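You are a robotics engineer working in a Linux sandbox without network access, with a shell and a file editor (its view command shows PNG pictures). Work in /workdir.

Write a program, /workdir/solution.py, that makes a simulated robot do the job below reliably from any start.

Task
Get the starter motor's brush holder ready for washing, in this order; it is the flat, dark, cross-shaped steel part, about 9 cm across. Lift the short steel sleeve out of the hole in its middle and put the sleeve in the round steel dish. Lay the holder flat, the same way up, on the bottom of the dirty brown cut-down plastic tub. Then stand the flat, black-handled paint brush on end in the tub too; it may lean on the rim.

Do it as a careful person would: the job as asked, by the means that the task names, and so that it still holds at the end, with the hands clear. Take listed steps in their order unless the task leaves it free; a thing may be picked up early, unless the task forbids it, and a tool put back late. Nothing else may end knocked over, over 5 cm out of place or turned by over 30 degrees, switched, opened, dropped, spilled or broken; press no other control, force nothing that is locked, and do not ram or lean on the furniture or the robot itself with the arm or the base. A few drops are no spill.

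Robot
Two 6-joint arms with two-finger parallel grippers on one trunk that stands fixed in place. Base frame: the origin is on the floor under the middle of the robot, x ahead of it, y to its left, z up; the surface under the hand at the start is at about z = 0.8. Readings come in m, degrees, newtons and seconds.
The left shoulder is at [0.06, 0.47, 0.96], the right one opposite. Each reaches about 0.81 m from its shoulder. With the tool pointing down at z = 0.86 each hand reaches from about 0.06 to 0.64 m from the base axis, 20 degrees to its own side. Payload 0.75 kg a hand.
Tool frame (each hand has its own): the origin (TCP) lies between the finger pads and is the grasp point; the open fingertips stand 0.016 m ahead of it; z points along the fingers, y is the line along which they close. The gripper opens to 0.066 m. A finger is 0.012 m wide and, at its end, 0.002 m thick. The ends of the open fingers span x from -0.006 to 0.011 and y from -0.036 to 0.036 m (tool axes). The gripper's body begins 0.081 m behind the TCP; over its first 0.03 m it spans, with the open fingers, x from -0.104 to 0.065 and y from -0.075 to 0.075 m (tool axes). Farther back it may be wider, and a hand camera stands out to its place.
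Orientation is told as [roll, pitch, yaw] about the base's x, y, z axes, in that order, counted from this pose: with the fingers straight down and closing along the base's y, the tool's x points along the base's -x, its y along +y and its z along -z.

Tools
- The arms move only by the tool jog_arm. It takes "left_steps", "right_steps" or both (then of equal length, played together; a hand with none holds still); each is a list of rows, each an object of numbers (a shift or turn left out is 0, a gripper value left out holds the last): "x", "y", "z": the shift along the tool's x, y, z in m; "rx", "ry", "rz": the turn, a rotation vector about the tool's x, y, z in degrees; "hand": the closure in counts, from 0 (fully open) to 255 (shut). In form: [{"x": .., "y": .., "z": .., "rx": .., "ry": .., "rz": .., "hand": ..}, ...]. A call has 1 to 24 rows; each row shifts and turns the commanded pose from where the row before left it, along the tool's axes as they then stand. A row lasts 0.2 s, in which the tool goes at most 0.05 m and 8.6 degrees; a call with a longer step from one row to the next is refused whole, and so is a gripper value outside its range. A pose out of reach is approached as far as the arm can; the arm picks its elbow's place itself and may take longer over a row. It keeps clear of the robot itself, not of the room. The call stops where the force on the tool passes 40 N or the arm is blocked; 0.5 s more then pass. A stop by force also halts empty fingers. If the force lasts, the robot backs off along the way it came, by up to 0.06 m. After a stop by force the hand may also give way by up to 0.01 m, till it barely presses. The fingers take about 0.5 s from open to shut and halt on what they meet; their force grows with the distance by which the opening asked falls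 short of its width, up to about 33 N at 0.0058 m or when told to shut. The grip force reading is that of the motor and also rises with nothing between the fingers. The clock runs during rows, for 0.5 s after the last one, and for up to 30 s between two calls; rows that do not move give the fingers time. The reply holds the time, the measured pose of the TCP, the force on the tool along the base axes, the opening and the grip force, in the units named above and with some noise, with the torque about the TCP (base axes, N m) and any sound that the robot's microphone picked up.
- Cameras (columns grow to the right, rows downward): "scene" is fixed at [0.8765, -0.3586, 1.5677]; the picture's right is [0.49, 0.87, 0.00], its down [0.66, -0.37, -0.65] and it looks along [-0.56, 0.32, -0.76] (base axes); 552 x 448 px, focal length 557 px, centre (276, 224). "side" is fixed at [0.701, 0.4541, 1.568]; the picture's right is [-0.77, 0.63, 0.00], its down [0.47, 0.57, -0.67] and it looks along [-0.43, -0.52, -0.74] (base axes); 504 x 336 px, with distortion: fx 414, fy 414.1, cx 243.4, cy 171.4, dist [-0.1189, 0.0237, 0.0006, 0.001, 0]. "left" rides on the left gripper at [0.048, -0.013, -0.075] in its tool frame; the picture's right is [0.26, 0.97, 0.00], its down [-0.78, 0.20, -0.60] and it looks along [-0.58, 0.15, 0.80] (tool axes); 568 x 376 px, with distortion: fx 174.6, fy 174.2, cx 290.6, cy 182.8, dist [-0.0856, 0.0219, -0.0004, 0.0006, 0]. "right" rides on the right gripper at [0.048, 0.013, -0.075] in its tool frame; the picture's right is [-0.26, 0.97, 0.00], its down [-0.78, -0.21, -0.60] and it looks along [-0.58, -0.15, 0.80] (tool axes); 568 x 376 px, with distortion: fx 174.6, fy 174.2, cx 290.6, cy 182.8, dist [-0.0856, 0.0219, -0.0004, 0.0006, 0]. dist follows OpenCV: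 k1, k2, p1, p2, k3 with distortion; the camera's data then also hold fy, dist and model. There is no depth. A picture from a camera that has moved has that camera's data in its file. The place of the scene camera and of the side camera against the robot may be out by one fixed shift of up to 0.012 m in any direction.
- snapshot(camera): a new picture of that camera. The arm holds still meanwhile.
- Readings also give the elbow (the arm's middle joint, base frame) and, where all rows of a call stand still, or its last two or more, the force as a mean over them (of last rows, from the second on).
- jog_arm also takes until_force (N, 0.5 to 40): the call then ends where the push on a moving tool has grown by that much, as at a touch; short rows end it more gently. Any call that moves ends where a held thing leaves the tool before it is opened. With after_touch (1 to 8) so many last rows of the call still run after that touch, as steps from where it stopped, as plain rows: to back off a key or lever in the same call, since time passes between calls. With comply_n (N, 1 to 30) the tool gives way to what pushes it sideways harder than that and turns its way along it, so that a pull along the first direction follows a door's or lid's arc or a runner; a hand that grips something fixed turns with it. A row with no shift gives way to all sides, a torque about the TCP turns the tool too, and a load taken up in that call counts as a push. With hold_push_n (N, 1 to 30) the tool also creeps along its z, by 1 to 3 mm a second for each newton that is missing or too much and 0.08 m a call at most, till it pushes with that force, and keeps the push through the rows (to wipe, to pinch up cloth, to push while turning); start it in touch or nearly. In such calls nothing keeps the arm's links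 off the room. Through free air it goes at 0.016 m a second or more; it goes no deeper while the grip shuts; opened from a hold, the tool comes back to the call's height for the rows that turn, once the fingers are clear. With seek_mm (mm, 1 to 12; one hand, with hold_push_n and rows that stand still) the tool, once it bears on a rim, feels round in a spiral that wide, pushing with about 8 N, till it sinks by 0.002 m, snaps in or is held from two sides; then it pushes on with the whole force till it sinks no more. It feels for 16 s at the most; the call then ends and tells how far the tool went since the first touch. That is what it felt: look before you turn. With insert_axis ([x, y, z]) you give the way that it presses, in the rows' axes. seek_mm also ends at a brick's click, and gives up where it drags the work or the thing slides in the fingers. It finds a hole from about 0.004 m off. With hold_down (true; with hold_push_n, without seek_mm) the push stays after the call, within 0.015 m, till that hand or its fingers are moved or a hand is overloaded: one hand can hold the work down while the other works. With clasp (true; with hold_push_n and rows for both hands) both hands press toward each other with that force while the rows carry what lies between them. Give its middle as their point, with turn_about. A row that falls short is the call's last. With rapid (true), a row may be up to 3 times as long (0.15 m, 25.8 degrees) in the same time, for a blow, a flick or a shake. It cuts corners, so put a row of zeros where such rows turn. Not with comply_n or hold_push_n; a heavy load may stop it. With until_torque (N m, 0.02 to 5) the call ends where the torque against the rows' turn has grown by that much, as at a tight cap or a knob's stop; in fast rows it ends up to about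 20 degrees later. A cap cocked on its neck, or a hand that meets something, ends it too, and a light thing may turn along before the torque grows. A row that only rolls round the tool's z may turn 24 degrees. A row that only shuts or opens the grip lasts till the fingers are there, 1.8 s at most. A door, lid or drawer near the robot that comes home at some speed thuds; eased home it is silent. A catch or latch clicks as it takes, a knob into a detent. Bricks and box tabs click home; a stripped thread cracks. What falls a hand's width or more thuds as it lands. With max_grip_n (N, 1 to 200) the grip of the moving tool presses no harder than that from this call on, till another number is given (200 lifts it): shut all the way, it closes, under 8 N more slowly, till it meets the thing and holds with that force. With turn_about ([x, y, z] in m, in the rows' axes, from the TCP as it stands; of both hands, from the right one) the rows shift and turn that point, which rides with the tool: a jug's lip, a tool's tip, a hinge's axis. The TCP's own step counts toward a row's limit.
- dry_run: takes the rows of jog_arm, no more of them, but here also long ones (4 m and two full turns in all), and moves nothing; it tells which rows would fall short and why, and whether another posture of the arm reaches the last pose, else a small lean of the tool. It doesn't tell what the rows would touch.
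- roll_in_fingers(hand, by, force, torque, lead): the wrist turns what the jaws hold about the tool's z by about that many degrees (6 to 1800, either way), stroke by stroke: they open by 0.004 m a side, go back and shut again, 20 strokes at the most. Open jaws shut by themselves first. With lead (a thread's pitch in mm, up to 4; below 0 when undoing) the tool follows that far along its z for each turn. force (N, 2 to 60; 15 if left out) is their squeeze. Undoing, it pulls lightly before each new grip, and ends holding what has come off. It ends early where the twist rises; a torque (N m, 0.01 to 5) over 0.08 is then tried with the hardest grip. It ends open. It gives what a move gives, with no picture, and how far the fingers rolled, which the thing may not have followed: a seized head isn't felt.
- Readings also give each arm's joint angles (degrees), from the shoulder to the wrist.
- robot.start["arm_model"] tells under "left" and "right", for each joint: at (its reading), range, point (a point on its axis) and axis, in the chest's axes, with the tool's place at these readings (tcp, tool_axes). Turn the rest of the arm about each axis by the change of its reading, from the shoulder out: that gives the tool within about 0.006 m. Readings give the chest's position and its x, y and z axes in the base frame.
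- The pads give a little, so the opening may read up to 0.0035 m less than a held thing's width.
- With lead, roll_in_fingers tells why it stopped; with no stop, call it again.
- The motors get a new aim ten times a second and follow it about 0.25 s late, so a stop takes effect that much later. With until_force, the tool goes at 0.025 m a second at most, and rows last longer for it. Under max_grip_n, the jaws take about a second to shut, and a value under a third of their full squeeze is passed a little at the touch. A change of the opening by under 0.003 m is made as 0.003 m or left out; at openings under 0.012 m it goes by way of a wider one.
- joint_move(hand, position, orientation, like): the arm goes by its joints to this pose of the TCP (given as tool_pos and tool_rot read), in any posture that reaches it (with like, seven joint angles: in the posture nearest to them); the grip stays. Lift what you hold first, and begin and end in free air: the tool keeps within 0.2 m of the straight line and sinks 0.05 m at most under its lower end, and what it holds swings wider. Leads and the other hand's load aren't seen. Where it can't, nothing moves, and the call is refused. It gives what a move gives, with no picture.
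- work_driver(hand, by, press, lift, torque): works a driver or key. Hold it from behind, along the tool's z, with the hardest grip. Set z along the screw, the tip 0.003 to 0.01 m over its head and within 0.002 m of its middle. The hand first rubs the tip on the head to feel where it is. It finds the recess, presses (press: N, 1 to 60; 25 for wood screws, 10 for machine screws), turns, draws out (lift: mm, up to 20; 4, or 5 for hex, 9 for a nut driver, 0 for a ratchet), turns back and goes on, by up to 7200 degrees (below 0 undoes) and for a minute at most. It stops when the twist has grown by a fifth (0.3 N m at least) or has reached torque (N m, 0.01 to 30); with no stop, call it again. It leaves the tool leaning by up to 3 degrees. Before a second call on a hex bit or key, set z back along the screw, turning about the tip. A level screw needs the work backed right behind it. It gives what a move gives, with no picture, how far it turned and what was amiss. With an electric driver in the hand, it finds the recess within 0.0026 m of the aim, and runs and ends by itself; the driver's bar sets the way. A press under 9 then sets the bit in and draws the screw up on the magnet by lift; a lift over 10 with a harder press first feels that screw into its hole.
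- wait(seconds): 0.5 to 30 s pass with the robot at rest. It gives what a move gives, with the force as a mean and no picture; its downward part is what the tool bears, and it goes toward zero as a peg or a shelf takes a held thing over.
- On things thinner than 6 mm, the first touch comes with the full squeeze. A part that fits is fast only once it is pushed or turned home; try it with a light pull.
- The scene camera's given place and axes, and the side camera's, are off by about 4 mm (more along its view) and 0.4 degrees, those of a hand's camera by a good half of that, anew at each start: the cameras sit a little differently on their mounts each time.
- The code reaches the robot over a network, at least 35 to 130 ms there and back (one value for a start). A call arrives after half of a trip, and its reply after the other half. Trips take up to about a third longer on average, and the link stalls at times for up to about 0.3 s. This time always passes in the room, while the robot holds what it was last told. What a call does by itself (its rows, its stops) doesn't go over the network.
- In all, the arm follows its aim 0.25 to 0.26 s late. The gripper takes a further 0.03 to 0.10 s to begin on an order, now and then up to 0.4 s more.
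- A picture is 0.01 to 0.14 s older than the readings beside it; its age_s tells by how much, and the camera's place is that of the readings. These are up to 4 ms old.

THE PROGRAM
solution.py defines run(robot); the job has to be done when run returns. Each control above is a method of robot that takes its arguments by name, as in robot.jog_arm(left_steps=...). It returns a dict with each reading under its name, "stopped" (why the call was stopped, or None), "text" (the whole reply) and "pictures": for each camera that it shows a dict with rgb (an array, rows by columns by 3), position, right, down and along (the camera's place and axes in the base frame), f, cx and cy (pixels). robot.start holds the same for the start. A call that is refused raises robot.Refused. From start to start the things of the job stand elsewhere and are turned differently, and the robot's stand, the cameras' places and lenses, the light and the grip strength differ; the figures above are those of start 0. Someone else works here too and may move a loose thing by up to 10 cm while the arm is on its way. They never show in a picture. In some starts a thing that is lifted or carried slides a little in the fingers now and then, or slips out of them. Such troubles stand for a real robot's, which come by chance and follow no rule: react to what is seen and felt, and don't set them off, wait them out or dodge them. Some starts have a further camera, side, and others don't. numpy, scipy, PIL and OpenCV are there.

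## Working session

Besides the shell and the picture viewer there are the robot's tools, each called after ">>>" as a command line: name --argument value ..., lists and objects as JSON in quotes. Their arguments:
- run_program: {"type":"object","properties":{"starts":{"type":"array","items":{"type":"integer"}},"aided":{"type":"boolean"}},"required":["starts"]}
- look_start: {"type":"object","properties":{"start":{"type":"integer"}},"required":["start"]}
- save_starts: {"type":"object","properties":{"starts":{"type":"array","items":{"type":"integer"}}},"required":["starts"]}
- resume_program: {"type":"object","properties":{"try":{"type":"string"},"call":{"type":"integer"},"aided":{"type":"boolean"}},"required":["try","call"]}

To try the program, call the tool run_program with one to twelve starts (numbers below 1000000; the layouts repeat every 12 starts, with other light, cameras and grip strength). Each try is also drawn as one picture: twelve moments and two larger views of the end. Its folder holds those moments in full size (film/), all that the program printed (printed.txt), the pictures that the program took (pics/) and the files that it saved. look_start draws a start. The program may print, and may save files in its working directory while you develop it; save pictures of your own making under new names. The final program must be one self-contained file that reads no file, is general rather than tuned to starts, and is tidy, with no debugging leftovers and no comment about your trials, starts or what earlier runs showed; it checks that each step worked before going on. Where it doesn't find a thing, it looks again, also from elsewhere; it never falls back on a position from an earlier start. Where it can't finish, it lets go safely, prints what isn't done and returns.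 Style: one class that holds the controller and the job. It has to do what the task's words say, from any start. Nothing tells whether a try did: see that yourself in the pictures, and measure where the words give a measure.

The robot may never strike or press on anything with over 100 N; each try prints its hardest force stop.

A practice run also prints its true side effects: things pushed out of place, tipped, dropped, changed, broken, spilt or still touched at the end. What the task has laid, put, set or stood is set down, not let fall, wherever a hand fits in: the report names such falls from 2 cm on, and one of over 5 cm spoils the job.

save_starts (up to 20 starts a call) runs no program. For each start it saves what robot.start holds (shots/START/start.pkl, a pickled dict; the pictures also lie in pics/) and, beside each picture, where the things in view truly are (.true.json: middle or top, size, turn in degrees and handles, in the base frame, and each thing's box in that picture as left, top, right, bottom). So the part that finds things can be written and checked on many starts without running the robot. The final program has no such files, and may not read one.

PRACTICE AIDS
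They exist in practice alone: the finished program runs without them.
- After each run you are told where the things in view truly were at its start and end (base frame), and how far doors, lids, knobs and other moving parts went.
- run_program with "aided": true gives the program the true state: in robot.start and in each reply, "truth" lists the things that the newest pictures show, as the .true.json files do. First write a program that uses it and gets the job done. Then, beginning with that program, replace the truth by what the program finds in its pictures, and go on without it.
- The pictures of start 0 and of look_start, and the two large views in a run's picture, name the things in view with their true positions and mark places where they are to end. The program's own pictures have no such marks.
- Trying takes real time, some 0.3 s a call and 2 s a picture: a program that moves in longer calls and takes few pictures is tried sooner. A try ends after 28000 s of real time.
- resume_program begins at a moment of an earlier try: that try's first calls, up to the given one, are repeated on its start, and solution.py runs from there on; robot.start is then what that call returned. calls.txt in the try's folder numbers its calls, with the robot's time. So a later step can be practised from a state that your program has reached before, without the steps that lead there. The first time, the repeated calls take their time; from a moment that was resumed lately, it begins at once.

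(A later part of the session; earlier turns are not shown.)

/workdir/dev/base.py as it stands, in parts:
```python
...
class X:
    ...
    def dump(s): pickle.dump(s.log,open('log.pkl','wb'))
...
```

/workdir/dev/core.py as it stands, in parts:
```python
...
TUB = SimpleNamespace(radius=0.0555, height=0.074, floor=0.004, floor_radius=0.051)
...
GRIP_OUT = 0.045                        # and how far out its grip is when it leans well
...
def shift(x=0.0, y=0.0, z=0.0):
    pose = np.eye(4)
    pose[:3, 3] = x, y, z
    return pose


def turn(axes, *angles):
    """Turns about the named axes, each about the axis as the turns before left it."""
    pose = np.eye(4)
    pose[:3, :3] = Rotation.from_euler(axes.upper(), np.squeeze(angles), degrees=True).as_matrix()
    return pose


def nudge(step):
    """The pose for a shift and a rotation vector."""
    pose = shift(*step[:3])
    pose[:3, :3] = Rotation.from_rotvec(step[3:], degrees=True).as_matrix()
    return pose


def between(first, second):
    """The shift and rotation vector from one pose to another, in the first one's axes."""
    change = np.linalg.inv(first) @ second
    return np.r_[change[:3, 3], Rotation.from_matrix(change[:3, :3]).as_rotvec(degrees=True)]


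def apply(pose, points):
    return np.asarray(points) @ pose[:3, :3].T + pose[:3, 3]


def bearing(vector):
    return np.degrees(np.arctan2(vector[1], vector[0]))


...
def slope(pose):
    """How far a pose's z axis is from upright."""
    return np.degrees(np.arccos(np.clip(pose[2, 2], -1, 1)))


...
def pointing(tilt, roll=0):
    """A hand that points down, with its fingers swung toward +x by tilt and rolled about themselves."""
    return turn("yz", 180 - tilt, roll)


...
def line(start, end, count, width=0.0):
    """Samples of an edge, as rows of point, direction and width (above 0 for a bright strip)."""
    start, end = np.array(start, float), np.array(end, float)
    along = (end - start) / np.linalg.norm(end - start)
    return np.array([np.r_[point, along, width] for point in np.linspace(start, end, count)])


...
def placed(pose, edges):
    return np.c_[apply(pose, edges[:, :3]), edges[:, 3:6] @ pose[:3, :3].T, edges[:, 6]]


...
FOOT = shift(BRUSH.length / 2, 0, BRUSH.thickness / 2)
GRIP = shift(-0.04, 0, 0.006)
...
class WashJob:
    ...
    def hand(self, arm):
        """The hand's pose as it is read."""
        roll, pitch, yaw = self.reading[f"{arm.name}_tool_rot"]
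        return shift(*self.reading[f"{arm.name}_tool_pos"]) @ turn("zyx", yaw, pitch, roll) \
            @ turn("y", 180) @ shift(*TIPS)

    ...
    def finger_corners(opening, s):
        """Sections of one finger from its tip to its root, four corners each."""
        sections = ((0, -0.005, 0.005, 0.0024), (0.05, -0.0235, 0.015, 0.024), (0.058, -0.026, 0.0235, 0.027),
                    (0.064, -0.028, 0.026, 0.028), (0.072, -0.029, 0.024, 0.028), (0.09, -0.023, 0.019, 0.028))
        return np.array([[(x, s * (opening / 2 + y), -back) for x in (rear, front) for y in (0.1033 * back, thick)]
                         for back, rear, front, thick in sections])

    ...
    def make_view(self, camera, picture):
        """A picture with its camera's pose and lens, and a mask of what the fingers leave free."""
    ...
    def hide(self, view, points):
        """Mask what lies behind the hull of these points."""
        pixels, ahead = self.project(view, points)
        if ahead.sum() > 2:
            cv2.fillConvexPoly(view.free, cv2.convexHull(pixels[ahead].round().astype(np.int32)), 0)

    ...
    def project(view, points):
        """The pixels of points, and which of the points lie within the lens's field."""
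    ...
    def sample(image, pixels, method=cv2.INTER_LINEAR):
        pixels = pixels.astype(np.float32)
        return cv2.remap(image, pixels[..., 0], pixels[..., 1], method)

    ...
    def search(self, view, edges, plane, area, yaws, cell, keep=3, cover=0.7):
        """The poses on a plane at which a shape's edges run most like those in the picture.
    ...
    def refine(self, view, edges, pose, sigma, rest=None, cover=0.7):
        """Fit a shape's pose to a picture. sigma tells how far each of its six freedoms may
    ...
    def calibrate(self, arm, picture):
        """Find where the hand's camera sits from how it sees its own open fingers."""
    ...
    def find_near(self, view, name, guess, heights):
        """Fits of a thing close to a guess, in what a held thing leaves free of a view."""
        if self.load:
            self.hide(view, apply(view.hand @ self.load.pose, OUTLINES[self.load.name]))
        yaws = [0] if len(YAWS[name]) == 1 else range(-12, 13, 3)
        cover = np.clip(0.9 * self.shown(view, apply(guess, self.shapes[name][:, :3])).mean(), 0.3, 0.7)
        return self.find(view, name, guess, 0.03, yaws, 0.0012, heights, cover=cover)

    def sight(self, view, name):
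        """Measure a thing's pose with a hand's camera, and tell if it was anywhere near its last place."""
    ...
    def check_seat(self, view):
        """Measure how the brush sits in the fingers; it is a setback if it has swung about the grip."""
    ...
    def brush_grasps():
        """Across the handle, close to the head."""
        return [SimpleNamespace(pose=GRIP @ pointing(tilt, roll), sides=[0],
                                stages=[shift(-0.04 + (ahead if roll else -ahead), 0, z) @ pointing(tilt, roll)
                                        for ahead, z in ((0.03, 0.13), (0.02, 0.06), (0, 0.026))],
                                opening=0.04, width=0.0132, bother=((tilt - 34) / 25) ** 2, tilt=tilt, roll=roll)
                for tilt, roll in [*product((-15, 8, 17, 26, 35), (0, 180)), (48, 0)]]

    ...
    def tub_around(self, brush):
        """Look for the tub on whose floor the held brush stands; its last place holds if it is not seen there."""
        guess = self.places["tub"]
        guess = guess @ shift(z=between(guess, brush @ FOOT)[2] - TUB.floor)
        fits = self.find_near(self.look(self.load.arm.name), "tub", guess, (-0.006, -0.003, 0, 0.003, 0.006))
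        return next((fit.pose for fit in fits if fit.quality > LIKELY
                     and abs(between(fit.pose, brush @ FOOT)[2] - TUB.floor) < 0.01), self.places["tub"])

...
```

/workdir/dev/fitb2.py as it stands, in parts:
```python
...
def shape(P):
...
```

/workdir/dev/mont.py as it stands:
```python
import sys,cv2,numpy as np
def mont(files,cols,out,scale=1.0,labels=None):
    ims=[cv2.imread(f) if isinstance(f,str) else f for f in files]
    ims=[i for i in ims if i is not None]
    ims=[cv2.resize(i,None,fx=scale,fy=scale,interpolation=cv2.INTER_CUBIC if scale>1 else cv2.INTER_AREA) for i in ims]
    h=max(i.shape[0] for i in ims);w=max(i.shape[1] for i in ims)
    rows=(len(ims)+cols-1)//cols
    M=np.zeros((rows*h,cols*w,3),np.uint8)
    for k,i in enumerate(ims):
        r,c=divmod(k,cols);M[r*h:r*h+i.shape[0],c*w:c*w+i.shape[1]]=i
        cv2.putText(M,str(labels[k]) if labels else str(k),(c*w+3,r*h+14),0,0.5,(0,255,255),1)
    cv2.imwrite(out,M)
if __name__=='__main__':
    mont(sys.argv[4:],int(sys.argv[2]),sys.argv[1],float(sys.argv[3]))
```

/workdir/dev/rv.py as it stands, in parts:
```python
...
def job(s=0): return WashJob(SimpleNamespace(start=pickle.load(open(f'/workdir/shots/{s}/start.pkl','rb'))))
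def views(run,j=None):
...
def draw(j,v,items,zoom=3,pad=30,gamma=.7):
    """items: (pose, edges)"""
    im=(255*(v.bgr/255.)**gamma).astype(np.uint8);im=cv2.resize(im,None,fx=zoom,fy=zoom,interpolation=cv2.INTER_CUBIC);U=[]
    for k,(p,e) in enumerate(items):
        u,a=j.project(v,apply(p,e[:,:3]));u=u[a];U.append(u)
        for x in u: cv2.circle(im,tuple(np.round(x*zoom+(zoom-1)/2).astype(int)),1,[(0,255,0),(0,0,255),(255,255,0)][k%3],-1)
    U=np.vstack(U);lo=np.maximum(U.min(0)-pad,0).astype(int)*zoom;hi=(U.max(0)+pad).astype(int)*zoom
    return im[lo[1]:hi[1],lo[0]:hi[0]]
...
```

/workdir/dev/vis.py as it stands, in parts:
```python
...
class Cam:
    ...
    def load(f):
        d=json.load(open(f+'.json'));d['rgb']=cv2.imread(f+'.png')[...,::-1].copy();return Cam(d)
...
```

```bash
cd /workdir && cat > dev/t_172.py <<'EOF'
import sys,json;sys.path.insert(0,'/workdir/dev')
from rv import *
from PIL import Image
run='051_start172'
j=job(172)
def pic(n):
    d=json.load(open(f'/workdir/runs/{run}/pics/{n}.json'));d['rgb']=np.array(Image.open(f'/workdir/runs/{run}/pics/{n}.png').convert('RGB'));return d
arm=j.arms['right'];j.calibrate(arm,pic('000_right'))
print('mount',between(arm.given_mount,arm.mount)*[1e3,1e3,1e3,1,1,1])
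j.reading=dict(j.reading)
def view(n,w):
    j.reading['right_width']=w;v=j.make_view('right',pic(n));v.bgr=cv2.imread(f'/workdir/runs/{run}/pics/{n}.png');return v
def fmt(p): return f"{(p[:3,3]*1e3).round(1)} yaw {bearing(p[:2,0]):.1f} slope {slope(p):.1f}"
j.places['brush']=shift(.496,-.145,.8)@turn('z',-24)
for n in('064_right','066_right','069_right'):
    v=view(n,.04);j.sight(v,'brush');print(n,fmt(j.places['brush']),'hand in brush',between(j.places['brush'],v.hand)[:3]*1e3,180-slope(np.linalg.inv(j.places['brush'])@v.hand))
tilt=float(sys.argv[1]) if len(sys.argv)>1 else 35
g=[g for g in j.brush_grasps() if g.tilt==tilt and g.roll][0]
j.load=SimpleNamespace(name='brush',arm=arm,grasp=g,first_grasp=g,pose=np.linalg.inv(g.pose))
j.places['tub']=shift(.547,.017,.8);ims=[];L=[]
for n in('078','080','084'):
    v=view(n+'_right',.0125)
    try: j.check_seat(v)
    except Setback as e: print(e,j.load.grasp.tilt,between(g.pose,j.load.grasp.pose)*[1e3,1e3,1e3,1,1,1])
    ok=j.sight(v,'tub');b=v.hand@j.load.pose;print(n,ok,fmt(j.places['tub']),'foot',between(j.places['tub'],b@FOOT)[:3]*1e3,'lean',slope(np.linalg.inv(j.places['tub'])@b)-90)
    ims.append(draw(j,v,[(j.places['tub'],j.shapes['tub']),(b,j.shapes['brush'])],zoom=2));L.append(n)
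for n in('089','094','096','099','101','103'):
    v=view(n+'_right',.0125);j.look=lambda c:v
    b=v.hand@j.load.pose
    guess=j.places['tub'];guess=guess@shift(z=between(guess,b@FOOT)[2]-TUB.floor)
    F=j.find_near(v,'tub',guess,(-.006,-.003,0,.003,.006))
    t=j.tub_around(b);ok=t is not j.places['tub']
    if n!='089': j.places['tub']=t
    aside=between(b,t@shift(z=TUB.height))[1];lack=GRIP_OUT-np.hypot(*between(t,b@shift(y=aside)@GRIP)[:2])
    print(n,ok,[round(f.quality,2) for f in F],fmt(t),'foot',between(t,b@FOOT)[:3]*1e3,'lean %.1f'%(slope(np.linalg.inv(t)@b)-90),'aside %.1f lack %.1f'%(aside*1e3,lack*1e3),'hand',v.hand[:3,3]*1e3,'tilt %.1f'%(180-slope(v.hand)))
    ims.append(draw(j,v,[(t,j.shapes['tub']),(b,j.shapes['brush'])],zoom=2));L.append(n)
mont(ims,3,'/tmp/m.png',1.,L)
EOF
python dev/t_172.py 35
```

```text
mount [-0.1 -1.7  0.6  0.2  0.   0.1]
064_right [ 502.9 -138.5  797. ] yaw -24.0 slope 0.1 hand in brush [ -4.8 -14.8 137. ] 34.989993608026566
066_right [ 500.4 -137.6  799.3] yaw -23.6 slope 0.1 hand in brush [-16.1   2.9  58.2] 35.22954686960276
069_right [ 500.4 -137.3  801.6] yaw -23.3 slope 0.2 hand in brush [-36.9   2.2  26.9] 35.198027611309584
the brush has slid in the fingers 26.786209893547188 [ 5.4 -1.1  4.5  2.7 -8.2 -2.2]
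078 True [551.6  19.1 810.1] yaw -0.0 slope 1.3 foot [ -86.3 -108.6   93.5] lean -21.68752384127383
080 True [549.3  25.5 810.8] yaw -0.0 slope 1.7 foot [-144.    19.2   96.7] lean -21.474862244545747
084 True [549.6  24.7 806.6] yaw -0.0 slope 1.3 foot [-26.1  -9.6  38.7] lean -16.71440407497508
089 False [0.97, 0.95, 0.91, 0.88, 0.87] [549.6  24.7 806.6] yaw -0.0 slope 1.3 foot [-40.7 -20.   20.8] lean -5.2 aside 3.0 lack 12.7 hand [519.    7.1 957.6] tilt 59.2
094 False [1.04, 0.96, 0.91, 0.81, 0.71] [549.6  24.7 806.6] yaw -0.0 slope 1.3 foot [-11.2  -6.6  18. ] lean 3.8 aside -0.3 lack 23.4 hand [530.7  10.4 955.4] tilt 68.2
096 False [0.85, 0.84, 0.83, 0.78, 0.76] [549.6  24.7 806.6] yaw -0.0 slope 1.3 foot [-10.7  -7.2  18. ] lean 8.5 aside -1.1 lack 12.1 hand [521.9   4.3 954.2] tilt 72.9
099 False [1.09, 0.97, 0.85, 0.74, 0.71] [549.6  24.7 806.6] yaw -0.0 slope 1.3 foot [-11.   -7.3  18.2] lean 13.1 aside -1.0 lack 0.8 hand [512.4  -0.6 952.2] tilt 77.5
101 False [1.04, 0.88, 0.88, 0.85, 0.66] [549.6  24.7 806.6] yaw -0.0 slope 1.3 foot [-11.9  -3.7  17.6] lean 18.3 aside 2.6 lack -10.2 hand [501.8  -2.8 948.4] tilt 82.7
103 False [0.94, 0.88, 0.79, 0.79, 0.78] [549.6  24.7 806.6] yaw -0.0 slope 1.3 foot [-12.3  -5.1  17.9] lean 20.8 aside 1.7 lack -16.9 hand [496.4  -6.2 946.7] tilt 85.2
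```

View /tmp/m.png

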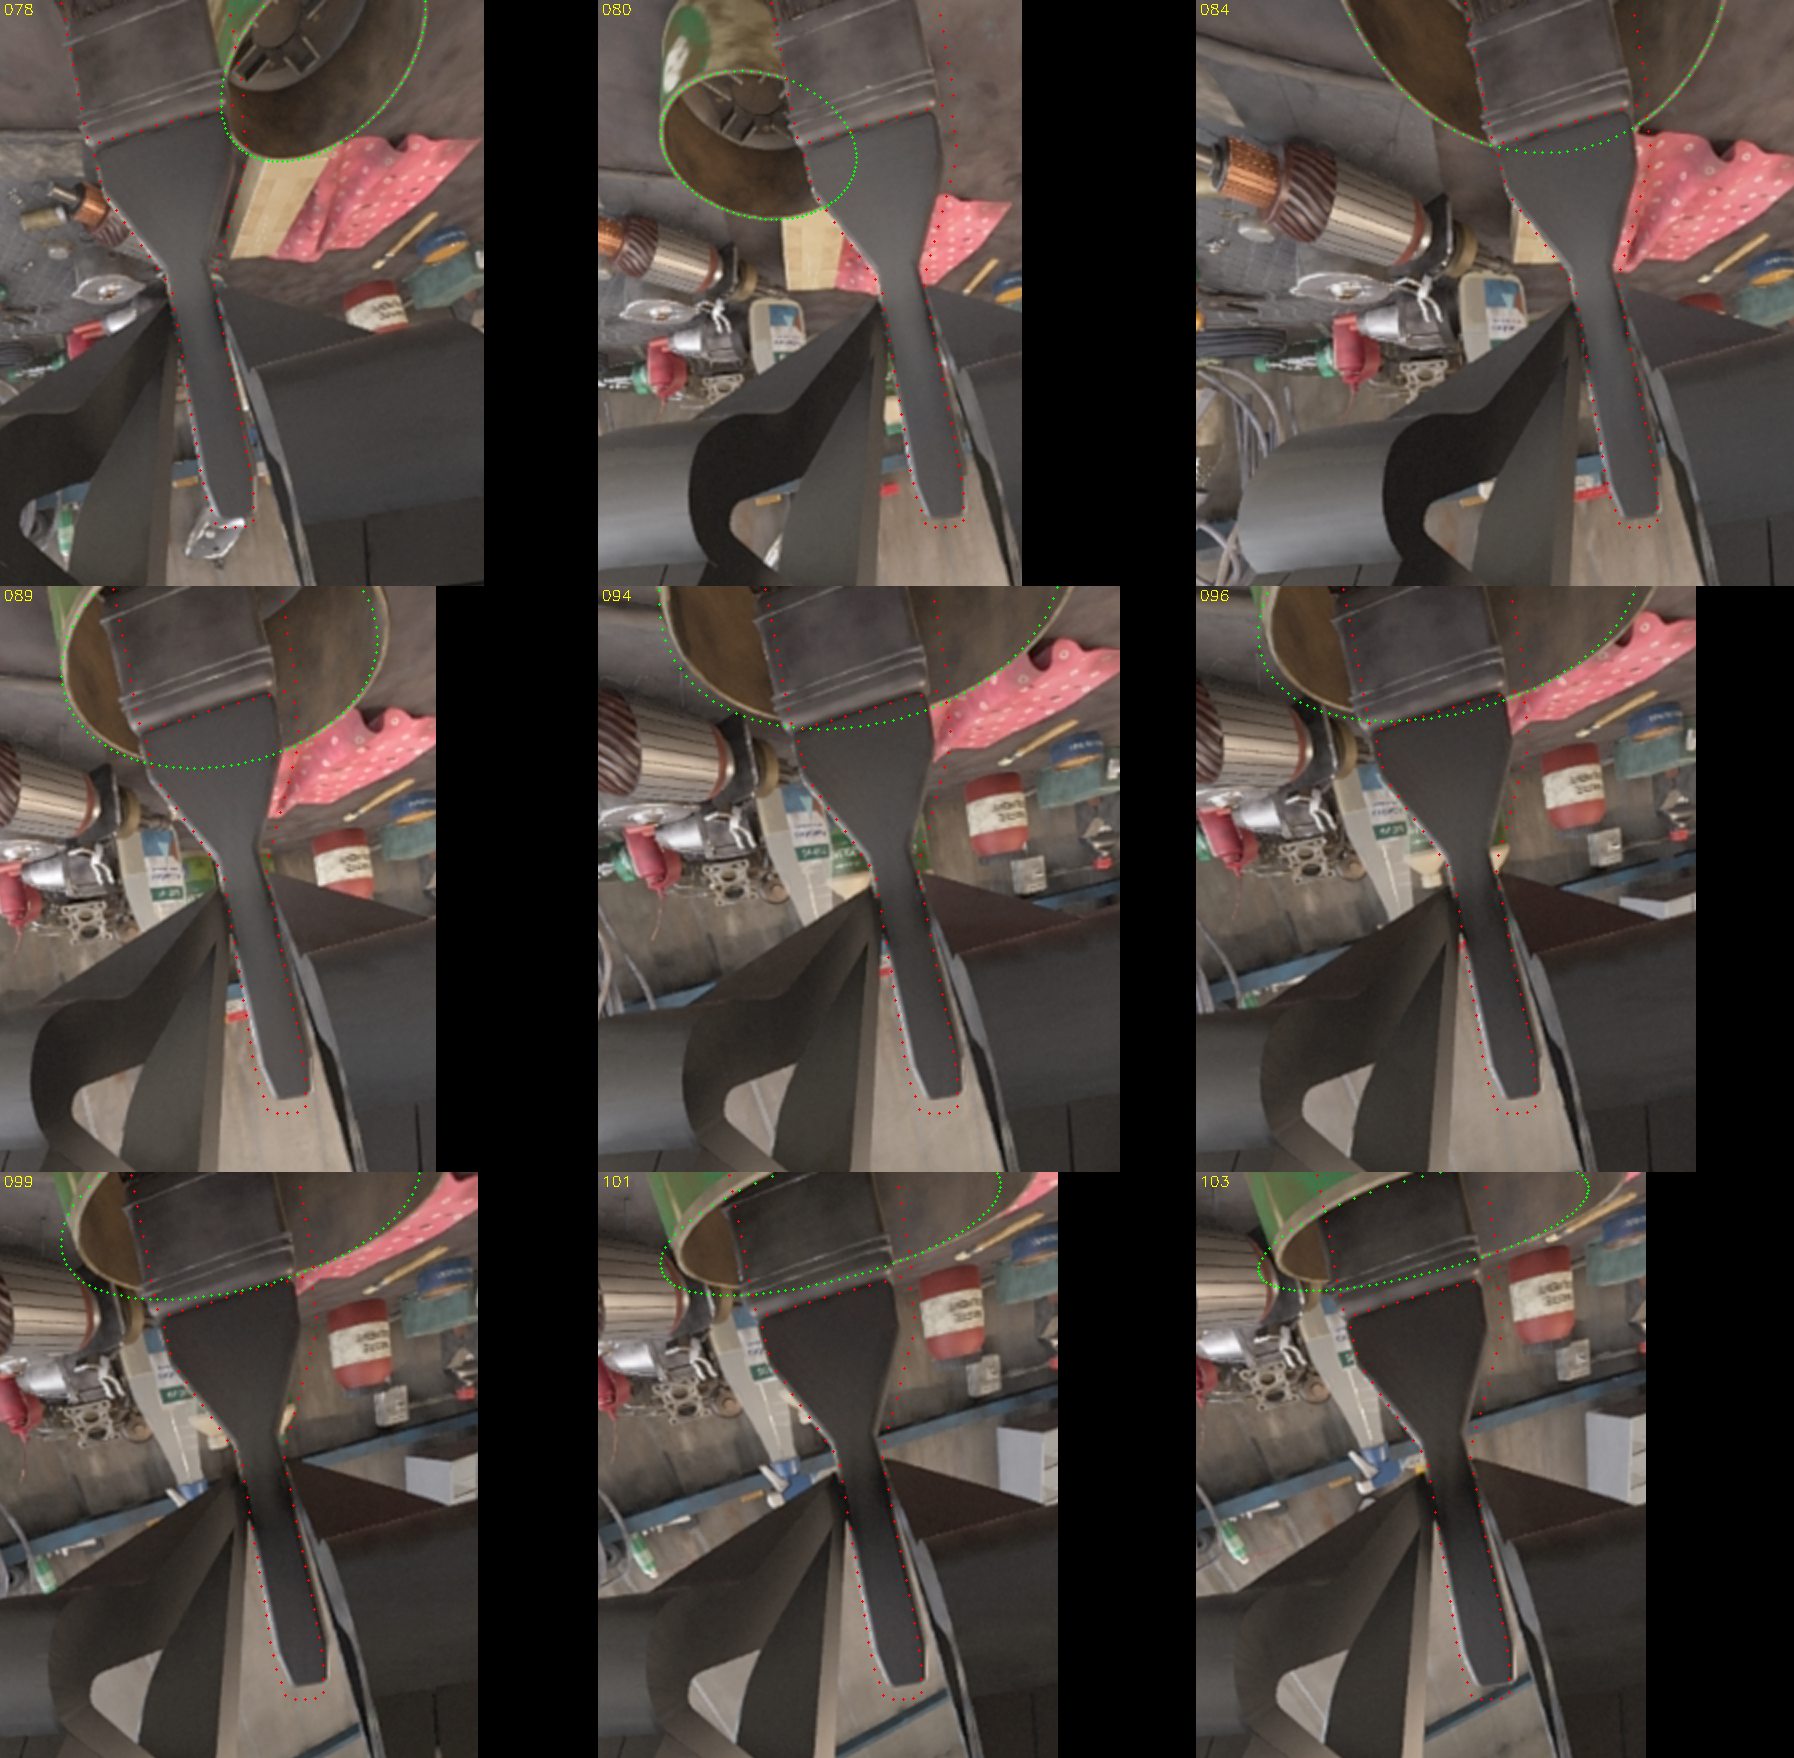

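```bash
cd /workdir && ls -d runs/*/views.pkl | wc -l; grep -h SEAT runs/0[45]*/log.txt | awk '{print $3}' | sort -n | uniq -c; cat dev/t_first.py; nproc; cat dev/mont.py
```

```text
162
      2 26
     20 35
      3 44
      3 62
      1 69
import glob,re,sys
for d in sorted(glob.glob('/workdir/runs/0[2-9]*_start*')):
    if d.split('/')[-1][:3]<sys.argv[1]: continue
    try: L=open(d+'/log.txt').read().split('\n')
    except: continue
    s=int(d.split('start')[1]);out=[];plan='';fits=[];on=False;k=0
    for l in L:
        if l.startswith('ATTEMPT'): on='brush' in l;k=0;fits=[]
        if not on: continue
        if l.startswith('PLAN brush'): m=re.search(r'tilt (\d+) flip (\d)',l);plan=l.split()[2][0]+m[1]+'/'+m[2]
        m=re.search(r'find tub r0.03 ([\d.]+) \[ *(\S+) +(\S+) +(\S+) *\] yaw \S+ slope (\S+)',l)
        if m: fits.append([float(x) for x in m.groups()])
        if 'NOTE' in l and k<2 and fits:
            m=re.search(r'err \[ *(\S+) +(\S+) +(\S+) *\] lean err (\S+)',l);k+=1;f=fits[-1]
            out.append((plan+' ' if k==1 else '')+f"q{f[0]:.2f} z{f[3]-800:+.0f} s{f[4]:.0f}"+(f" e({float(m[1]):.0f},{float(m[2]):.0f},{float(m[3]):.0f}) L{float(m[4]):.0f}" if m else ''))
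        if 'SETBACK' in l and 'tub' in l: out.append('LOST')
    if out: print(d.split('/')[-1][:3],s,f'[{s%12}]',' | '.join(out))
2
import sys,cv2,numpy as np
def mont(files,cols,out,scale=1.0,labels=None):
    ims=[cv2.imread(f) if isinstance(f,str) else f for f in files]
    ims=[i for i in ims if i is not None]
    ims=[cv2.resize(i,None,fx=scale,fy=scale,interpolation=cv2.INTER_CUBIC if scale>1 else cv2.INTER_AREA) for i in ims]
    h=max(i.shape[0] for i in ims);w=max(i.shape[1] for i in ims)
    rows=(len(ims)+cols-1)//cols
    M=np.zeros((rows*h,cols*w,3),np.uint8)
    for k,i in enumerate(ims):
        r,c=divmod(k,cols);M[r*h:r*h+i.shape[0],c*w:c*w+i.shape[1]]=i
        cv2.putText(M,str(labels[k]) if labels else str(k),(c*w+3,r*h+14),0,0.5,(0,255,255),1)
    cv2.imwrite(out,M)
if __name__=='__main__':
    mont(sys.argv[4:],int(sys.argv[2]),sys.argv[1],float(sys.argv[3]))
```

```bash
cd /workdir && for d in runs/051_*; do echo $d $(tr '\n' ' ' < $d/printed.txt); done; for d in runs/0[345]*; do [ -f $d/views.pkl ] && echo -n "$(basename $d) "; done
```

```text
runs/051_start172 Setback: the brush has slid in the fingers. Setback: the brush was not seen in its place. Setback: the fingers missed the brush. Setback: the brush is not where it was. Setback: the fingers missed the brush. Setback: the brush is not where it was. Setback: the brush was not found. Setback: the brush was not found. Not done: the brush is not in its place in the tub.
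runs/051_start173
runs/051_start174 Setback: the brush has to be taken in another grasp.
runs/051_start175
runs/051_start176 Setback: the holder has been moved. Setback: the holder has been moved. Setback: the holder has to be taken in another grasp. Setback: the holder has to be taken in another grasp. Setback: the brush has to be taken in another grasp.
runs/051_start177 Setback: the right arm was stopped: stopped in row 9 (right hand): the held thing left the tool; the commanded pose is now the measured one. Setback: the holder slipped out of the fingers. Setback: the holder is not where it was.
runs/051_start178 Setback: the brush has been moved. Setback: the brush has to be taken in another grasp.
runs/051_start179 Setback: the brush has slid in the fingers.
runs/051_start180 Setback: the holder has been moved. Setback: the brush has slid in the fingers. Setback: the brush has slid in the fingers. Setback: the brush has slid in the fingers.
runs/051_start181
runs/051_start182
runs/051_start183
030_start130 030_start131 030_start132 030_start133 030_start134 030_start135 030_start136 030_start137 032_start140 032_start144 035_start119 035_start121 035_start126 035_start130 035_start135 035_start140 036_start119 036_start121 036_start126 036_start128 036_start130 036_start135 036_start140 036_start144 038_start140 039_start140 040_start117 040_start119 040_start124 040_start125 040_start128 040_start130 040_start131 040_start140 041_start131 043_start131 044_start144 045_start109 045_start110 045_start112 045_start116 045_start118 045_start123 047_start166 048_start116 048_start130 048_start140 048_start166 049_start110 049_start117 049_start118 049_start130 049_start140 049_start166 050_start110 050_start112 052_start172 
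```

```bash
cd /workdir && cat > dev/t_seatset.py <<'EOF'
"""collect views with the brush in the fingers"""
import sys,json,re,os;sys.path.insert(0,'/workdir/dev')
from rv import *
from PIL import Image
j=job(0);S=[]
for d in sorted(glob.glob('/workdir/runs/0[345]*_start*')):
    run=d.split('/')[-1]
    if not os.path.exists(d+'/views.pkl'): continue
    V=pickle.load(open(d+'/views.pkl','rb'))
    F=[f for f in sorted(glob.glob(f'{d}/pics/*.png')) if not f.split('/')[-1].startswith('000')]
    if len(F)<len(V) or not all(f.endswith(v['camera']+'.png') for v,f in zip(V,F)): print('skip',run);continue
    for v,f in zip(V,F):
        if v['load'] and v['load'][0]=='brush' and v['camera']==v['load'][1]:
            S.append(dict(v,run=run,file=f))
print(len(S),len({s['run'] for s in S}))
pickle.dump(S,open('/tmp/seatset.pkl','wb'))
print(S[0].keys())
EOF
python dev/t_seatset.py
python - <<'EOF'
import sys;sys.path.insert(0,'/workdir/dev')
from mont import mont
import glob
for s in (179,180):
    print(s,[f.split('/')[-1][:-4] for f in sorted(glob.glob(f'/workdir/runs/051_start{s}/pics/*.png'))])
EOF
```

```text
266 51
dict_keys(['pose', 'focal', 'centre', 'lens', 'hand', 'call', 'camera', 'width', 'places', 'load', 'truth', 'run', 'file'])
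179 ['000_left', '000_right', '000_scene', '000_side', '004_left', '007_left', '009_left', '015_left', '019_left', '022_left', '028_left', '031_left', '033_left', '035_left', '044_left', '047_left', '058_left', '064_right', '066_right', '069_right', '078_right', '081_right', '085_right', '089_right', '094_right', '099_right', '101_right', '103_right', '109_right']
180 ['000_left', '000_right', '000_scene', '000_side', '004_left', '007_left', '009_left', '016_left', '020_left', '022_left', '029_left', '034_right', '036_right', '042_right', '045_right', '047_right', '056_right', '059_right', '070_right', '074_right', '077_right', '079_right', '089_right', '093_right', '097_right', '099_right', '103_right', '106_right', '110_right', '115_right', '119_right', '122_right', '124_right', '130_right']
```

```bash
cd /workdir && cat > dev/seat.py <<'EOF'
import sys,json,re,os;sys.path.insert(0,'/workdir/dev')
from rv import *
from PIL import Image
j=job(0)
def mk(d):
    v=SimpleNamespace(**d);v.bgr=cv2.imread(v.file);rgb=v.bgr[...,::-1].astype(np.float32);v.image=np.sqrt(rgb+4)
    v.free=np.ones(rgb.shape[:2],np.uint8)
    for s in (-1, 1):
        corners = j.finger_corners(v.width, s)
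        for near, far in zip(corners, corners[1:]):
            j.hide(v,apply(v.hand,np.linspace(near, far, 6).reshape(-1, 3)))
    v.free[-len(rgb) // 4:] = 0
    v.free[[0, -1]] = v.free[:, [0, -1]] = 0
    v.free = cv2.erode(v.free, np.ones((5, 5), np.uint8));return v
def plain(run,armname,names,tilt):
    jj=job(172)
    def pic(n):
        d=json.load(open(f'/workdir/runs/{run}/pics/{n}.json'));d['rgb']=np.array(Image.open(f'/workdir/runs/{run}/pics/{n}.png').convert('RGB'));return d
    arm=jj.arms[armname];p=pic('000_'+armname)
    jj.calibrate(arm,p);jj.reading=dict(jj.reading);jj.reading[armname+'_width']=.0125;out=[]
    for n in names:
        v=jj.make_view(armname,pic(f'{n:03d}_{armname}'));d={k:x for k,x in vars(v).items() if k not in('image','free')}
        out.append(dict(d,width=.0125,call=n,run=run,file=f'/workdir/runs/{run}/pics/{n:03d}_{armname}.png',truth={},places={},load=('brush',armname,np.linalg.inv(GRIP@pointing(tilt,180)))))
    return out
def data():
    S=pickle.load(open('/tmp/seatset.pkl','rb'))
    S+=plain('051_start172','right',[78,80,84,89,94,96,99,101,103],35)
    S+=plain('051_start179','right',[78,81,85,89,94,99,101,103],35)
    S+=plain('051_start180','right',[89,93,97,99,103,106,110,115,119,122,124],35)
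    first={}
    for s in S:
        g=np.linalg.inv(s['load'][2]);t=180-slope(g)
        if np.allclose(g[:3,3],GRIP[:3,3]): first[s['run']]=g
        s['first']=first.get(s['run'],g)
    return S
E=placed(np.linalg.inv(GRIP), j.shapes["brush"])
def old(view):
    fits=[];taken = view.hand @ np.linalg.inv(view.first) @ GRIP
    for droop in range(-6, 55, 6):
        for score, start in j.search(view, E, taken @ turn("y", droop), (-0.01, 0.01, -0.003, 0.003),(-3, 0, 3), 0.001, keep=1, cover=0.6):
            pose, share = j.refine(view, E, start, [0.004, 0.002, 0.002, 2, 5, 3], cover=0.6)
            fits.append((score + share, pose))
    q,g=max(fits,key=lambda f:f[0],default=(0,taken))
    return q,between(taken,g),g
def report(fn,S=None,show=True):
    from multiprocessing import Pool
    S=S or data()
    global _f,_S;_f,_S=fn,S
    with Pool(2) as p: R=p.map(_one,range(len(S)))
    last=None
    for s,(q,b) in zip(S,R):
        if not show: break
        if s['run']!=last: print(f"\n{s['run']} t{180-slope(s['first']):.0f}:",end=' ');last=s['run']
        print(f"{b[4]:+.0f}q{q*10:.0f}",end=' ')
    print();return S,R
def _one(i): return _f(mk(_S[i]))[:2]
if __name__=='__main__':
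    S,R=report(old);pickle.dump(R,open('/tmp/seat_old.pkl','wb'))
EOF
time python dev/seat.py
```

```text
030_start130 t35: -2q10 +4q11 -3q10 -6q12 -5q11 
030_start131 t35: -4q11 -6q12 -4q12 -7q12 
030_start132 t35: +1q11 -2q13 -3q10 -2q10 
030_start133 t26: -0q14 -1q13 -5q10 -1q10 -2q10 
030_start134 t35: -1q14 -3q13 -3q13 -3q12 
030_start135 t35: -7q12 -4q13 -6q13 -5q12 
030_start136 t35: -0q11 -6q12 -5q11 -1q12 
030_start137 t35: +5q14 +6q11 -6q12 -7q12 
032_start140 t17: +1q12 +1q12 -3q11 -3q12 
032_start144 t35: +0q13 +1q12 -3q12 -3q11 
035_start119 t35: +0q11 +3q12 -4q12 -8q12 
035_start121 t26: -2q13 -2q14 -4q11 -5q11 -5q12 
035_start126 t35: -1q12 -4q12 -4q12 -8q12 -5q13 
035_start130 t35: +5q10 +6q9 +9q11 -1q11 -0q12 +1q11 -2q12 
035_start135 t35: -5q12 -3q14 -5q13 -5q12 -3q12 
035_start140 t17: +1q11 -5q12 -11q11 -2q12 -4q12 -0q11 
036_start119 t35: +1q11 -1q11 +3q13 +3q13 +4q13 
036_start121 t26: -3q13 -4q11 -6q13 -6q13 
036_start126 t35: +1q12 +0q12 -0q12 -4q11 
036_start128 t26: +2q11 +5q12 -5q11 -6q10 
036_start130 t35: +2q10 +2q11 +0q12 -2q12 -6q11 -5q11 -2q11 -5q11 
036_start135 t35: -2q10 -4q13 -4q11 -4q12 
036_start140 t17: -2q12 -4q11 -3q12 -4q12 -9q13 
036_start144 t35: +5q11 +9q10 -3q10 -5q9 
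040_start117 t35: -2q12 -3q12 -3q11 -3q11 
040_start119 t35: +8q12 +2q12 +2q13 +2q12 
040_start124 t35: +10q11 +5q11 +1q12 +1q13 
040_start128 t26: +1q10 +2q13 -0q10 -1q9 
040_start130 t35: +2q11 +3q12 -1q12 -1q12 -3q12 +1q10 -0q10 
040_start140 t17: -3q11 +5q11 +1q11 -3q11 
041_start131 t35: -7q12 -7q12 -7q13 -5q13 -5q13 
045_start109 t26: +3q13 -1q11 -8q11 -4q10 
045_start110 t35: +2q12 -0q11 -3q11 +2q12 
045_start112 t35: -3q12 -5q13 -9q12 -8q12 
045_start116 t17: -3q13 -7q13 -4q13 -3q13 
045_start118 t35: -0q12 -1q12 -3q12 -7q11 -7q11 -6q12 -0q12 
045_start123 t35: -1q12 -2q12 -1q11 -5q10 
047_start166 t17: +0q13 +7q12 +24q11 +24q11 +30q9 +35q12 +43q13 +43q14 +42q13 +42q11 +42q11 -5q12 +5q12 -3q11 -3q10 -6q11 
048_start116 t26: -6q11 -3q12 -7q11 -6q11 -6q11 
048_start130 t35: -1q12 -2q12 -3q12 -4q12 -2q11 -5q11 -5q11 
048_start140 t35: -0q11 -3q13 -4q11 -4q11 
048_start166 t35: +8q11 +6q11 +9q11 +7q10 +8q11 +7q12 +7q12 
049_start110 t35: -6q13 -1q11 -6q11 -6q13 -6q13 -7q12 -5q12 
049_start117 t35: +2q11 -0q12 -2q13 -1q13 +0q10 
049_start118 t35: -5q10 -2q12 -2q13 -2q11 -3q12 
049_start130 t35: -3q11 -0q12 -1q12 +0q13 -0q11 -3q12 -2q11 
049_start140 t35: -1q11 -2q13 -4q13 +1q12 -1q11 -4q11 
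049_start166 t35: +9q11 +11q11 +12q12 +11q11 +11q11 +6q12 +6q11 
050_start110 t35: +27q14 +25q14 +25q13 +25q11 +24q11 +24q11 +29q12 
050_start112 t35: +34q12 +3q14 -3q14 -4q13 -5q13 -5q12 
052_start172 t35: -2q11 -4q11 -4q11 -6q12 -3q11 -5q11 
051_start172 t35: -8q10 -2q11 -4q13 -7q11 -8q12 -7q12 -4q12 -4q14 -3q13 
051_start179 t35: -1q11 -7q12 -9q10 -7q12 -7q10 +2q11 -10q11 -7q11 
051_start180 t35: -3q10 -4q11 -2q13 +1q13 -4q12 -2q12 -2q13 -7q12 -10q11 -10q12 -11q11 
real	0m42.943s
user	1m22.417s
sys	0m0.253s
```

```bash
cd /workdir && cat > dev/t_seatview.py <<'EOF'
from seat import *
S=data();ims=[];L=[]
for run,k in (('049_start117',1),('030_start135',0),('051_start172',1),('036_start121',1)):
    s=[s for s in S if s['run']==run][k];v=mk(s)
    taken=v.hand@np.linalg.inv(v.first)@GRIP;q,b,g=old(v)
    im=draw(j,v,[(taken,E),(g,E)],zoom=4,pad=12,gamma=.55);ims.append(im);L.append(f'{run} {np.round(b*[1e3,1e3,1e3,1,1,1],1)}')
mont(ims,4,'/tmp/m.png',1.,L)
EOF
cd dev && python t_seatview.py
```

```text
(no output)
```

View /tmp/m.png

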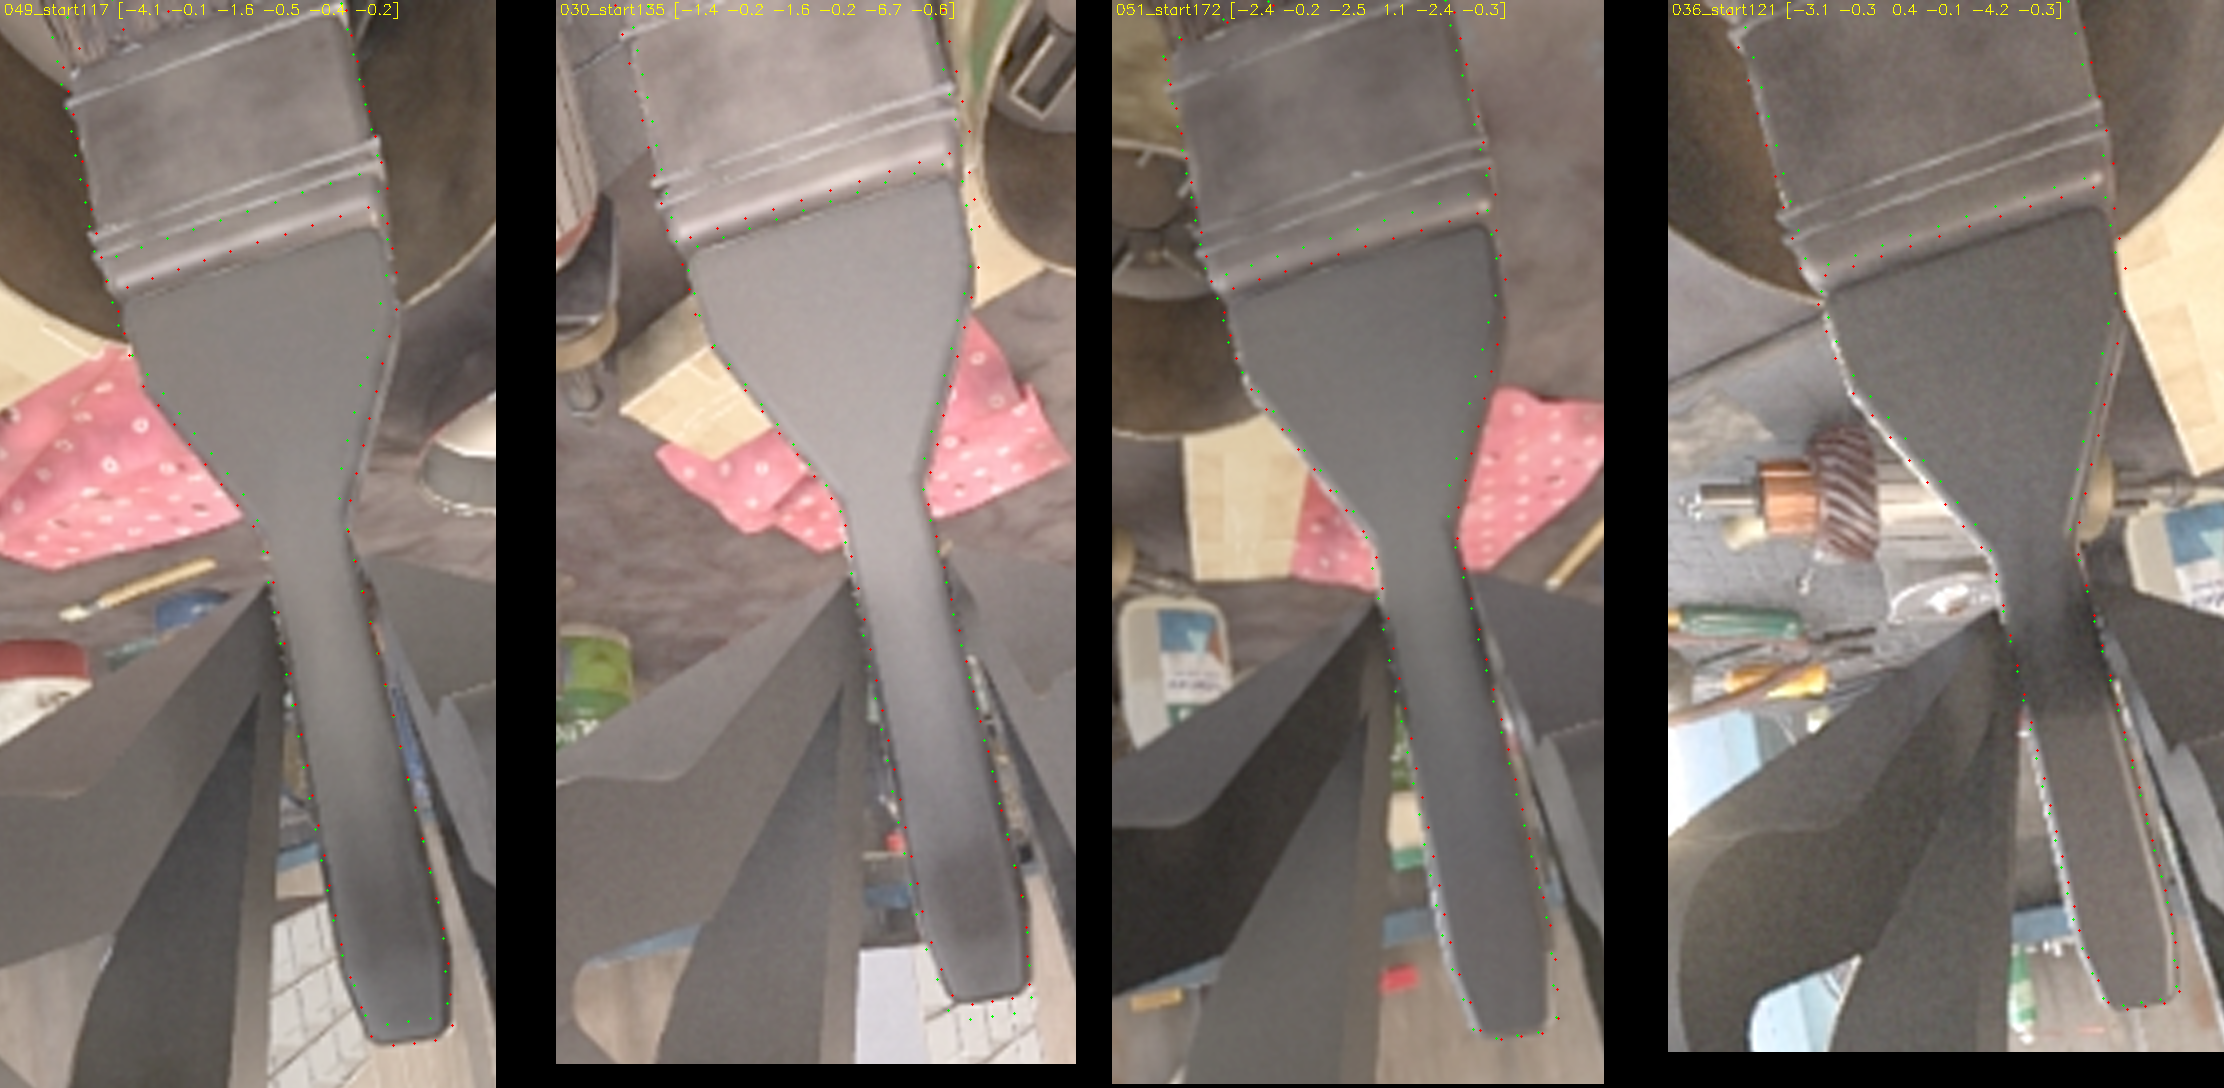

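```bash
cd /workdir && cat > dev/t_seatavg.py <<'EOF'
from seat import *
S=data();R=pickle.load(open('/tmp/seat_old.pkl','rb'))
xs=np.arange(-.108,.075,.00025);ys=np.arange(-.028,.028,.00025);ims=[];L=[]
for i in list(range(0,len(S),17))[:14]:
    s=S[i];v=mk(s);g=v.hand@np.linalg.inv(v.first)@GRIP@nudge(R[i][1])@np.linalg.inv(GRIP)
    P=np.stack(np.broadcast_arrays(xs[None],ys[:,None],.012),-1);u,a=j.project(v,apply(g,P))
    im=j.sample(v.bgr,u,cv2.INTER_CUBIC);im=(255*(im/255.)**.55).astype(np.uint8)
    for x in np.arange(-.1,.07,.01): cv2.line(im,(int((x-xs[0])/.00025),214),(int((x-xs[0])/.00025),224),(0,255,255) if abs(x)>1e-6 else (0,0,255))
    ims.append(im);L.append(s['run']+' %+.0f'%R[i][1][4])
mont(ims,2,'/tmp/m.png',1.,L)
EOF
cd dev && python t_seatavg.py
```

```text
(no output)
```

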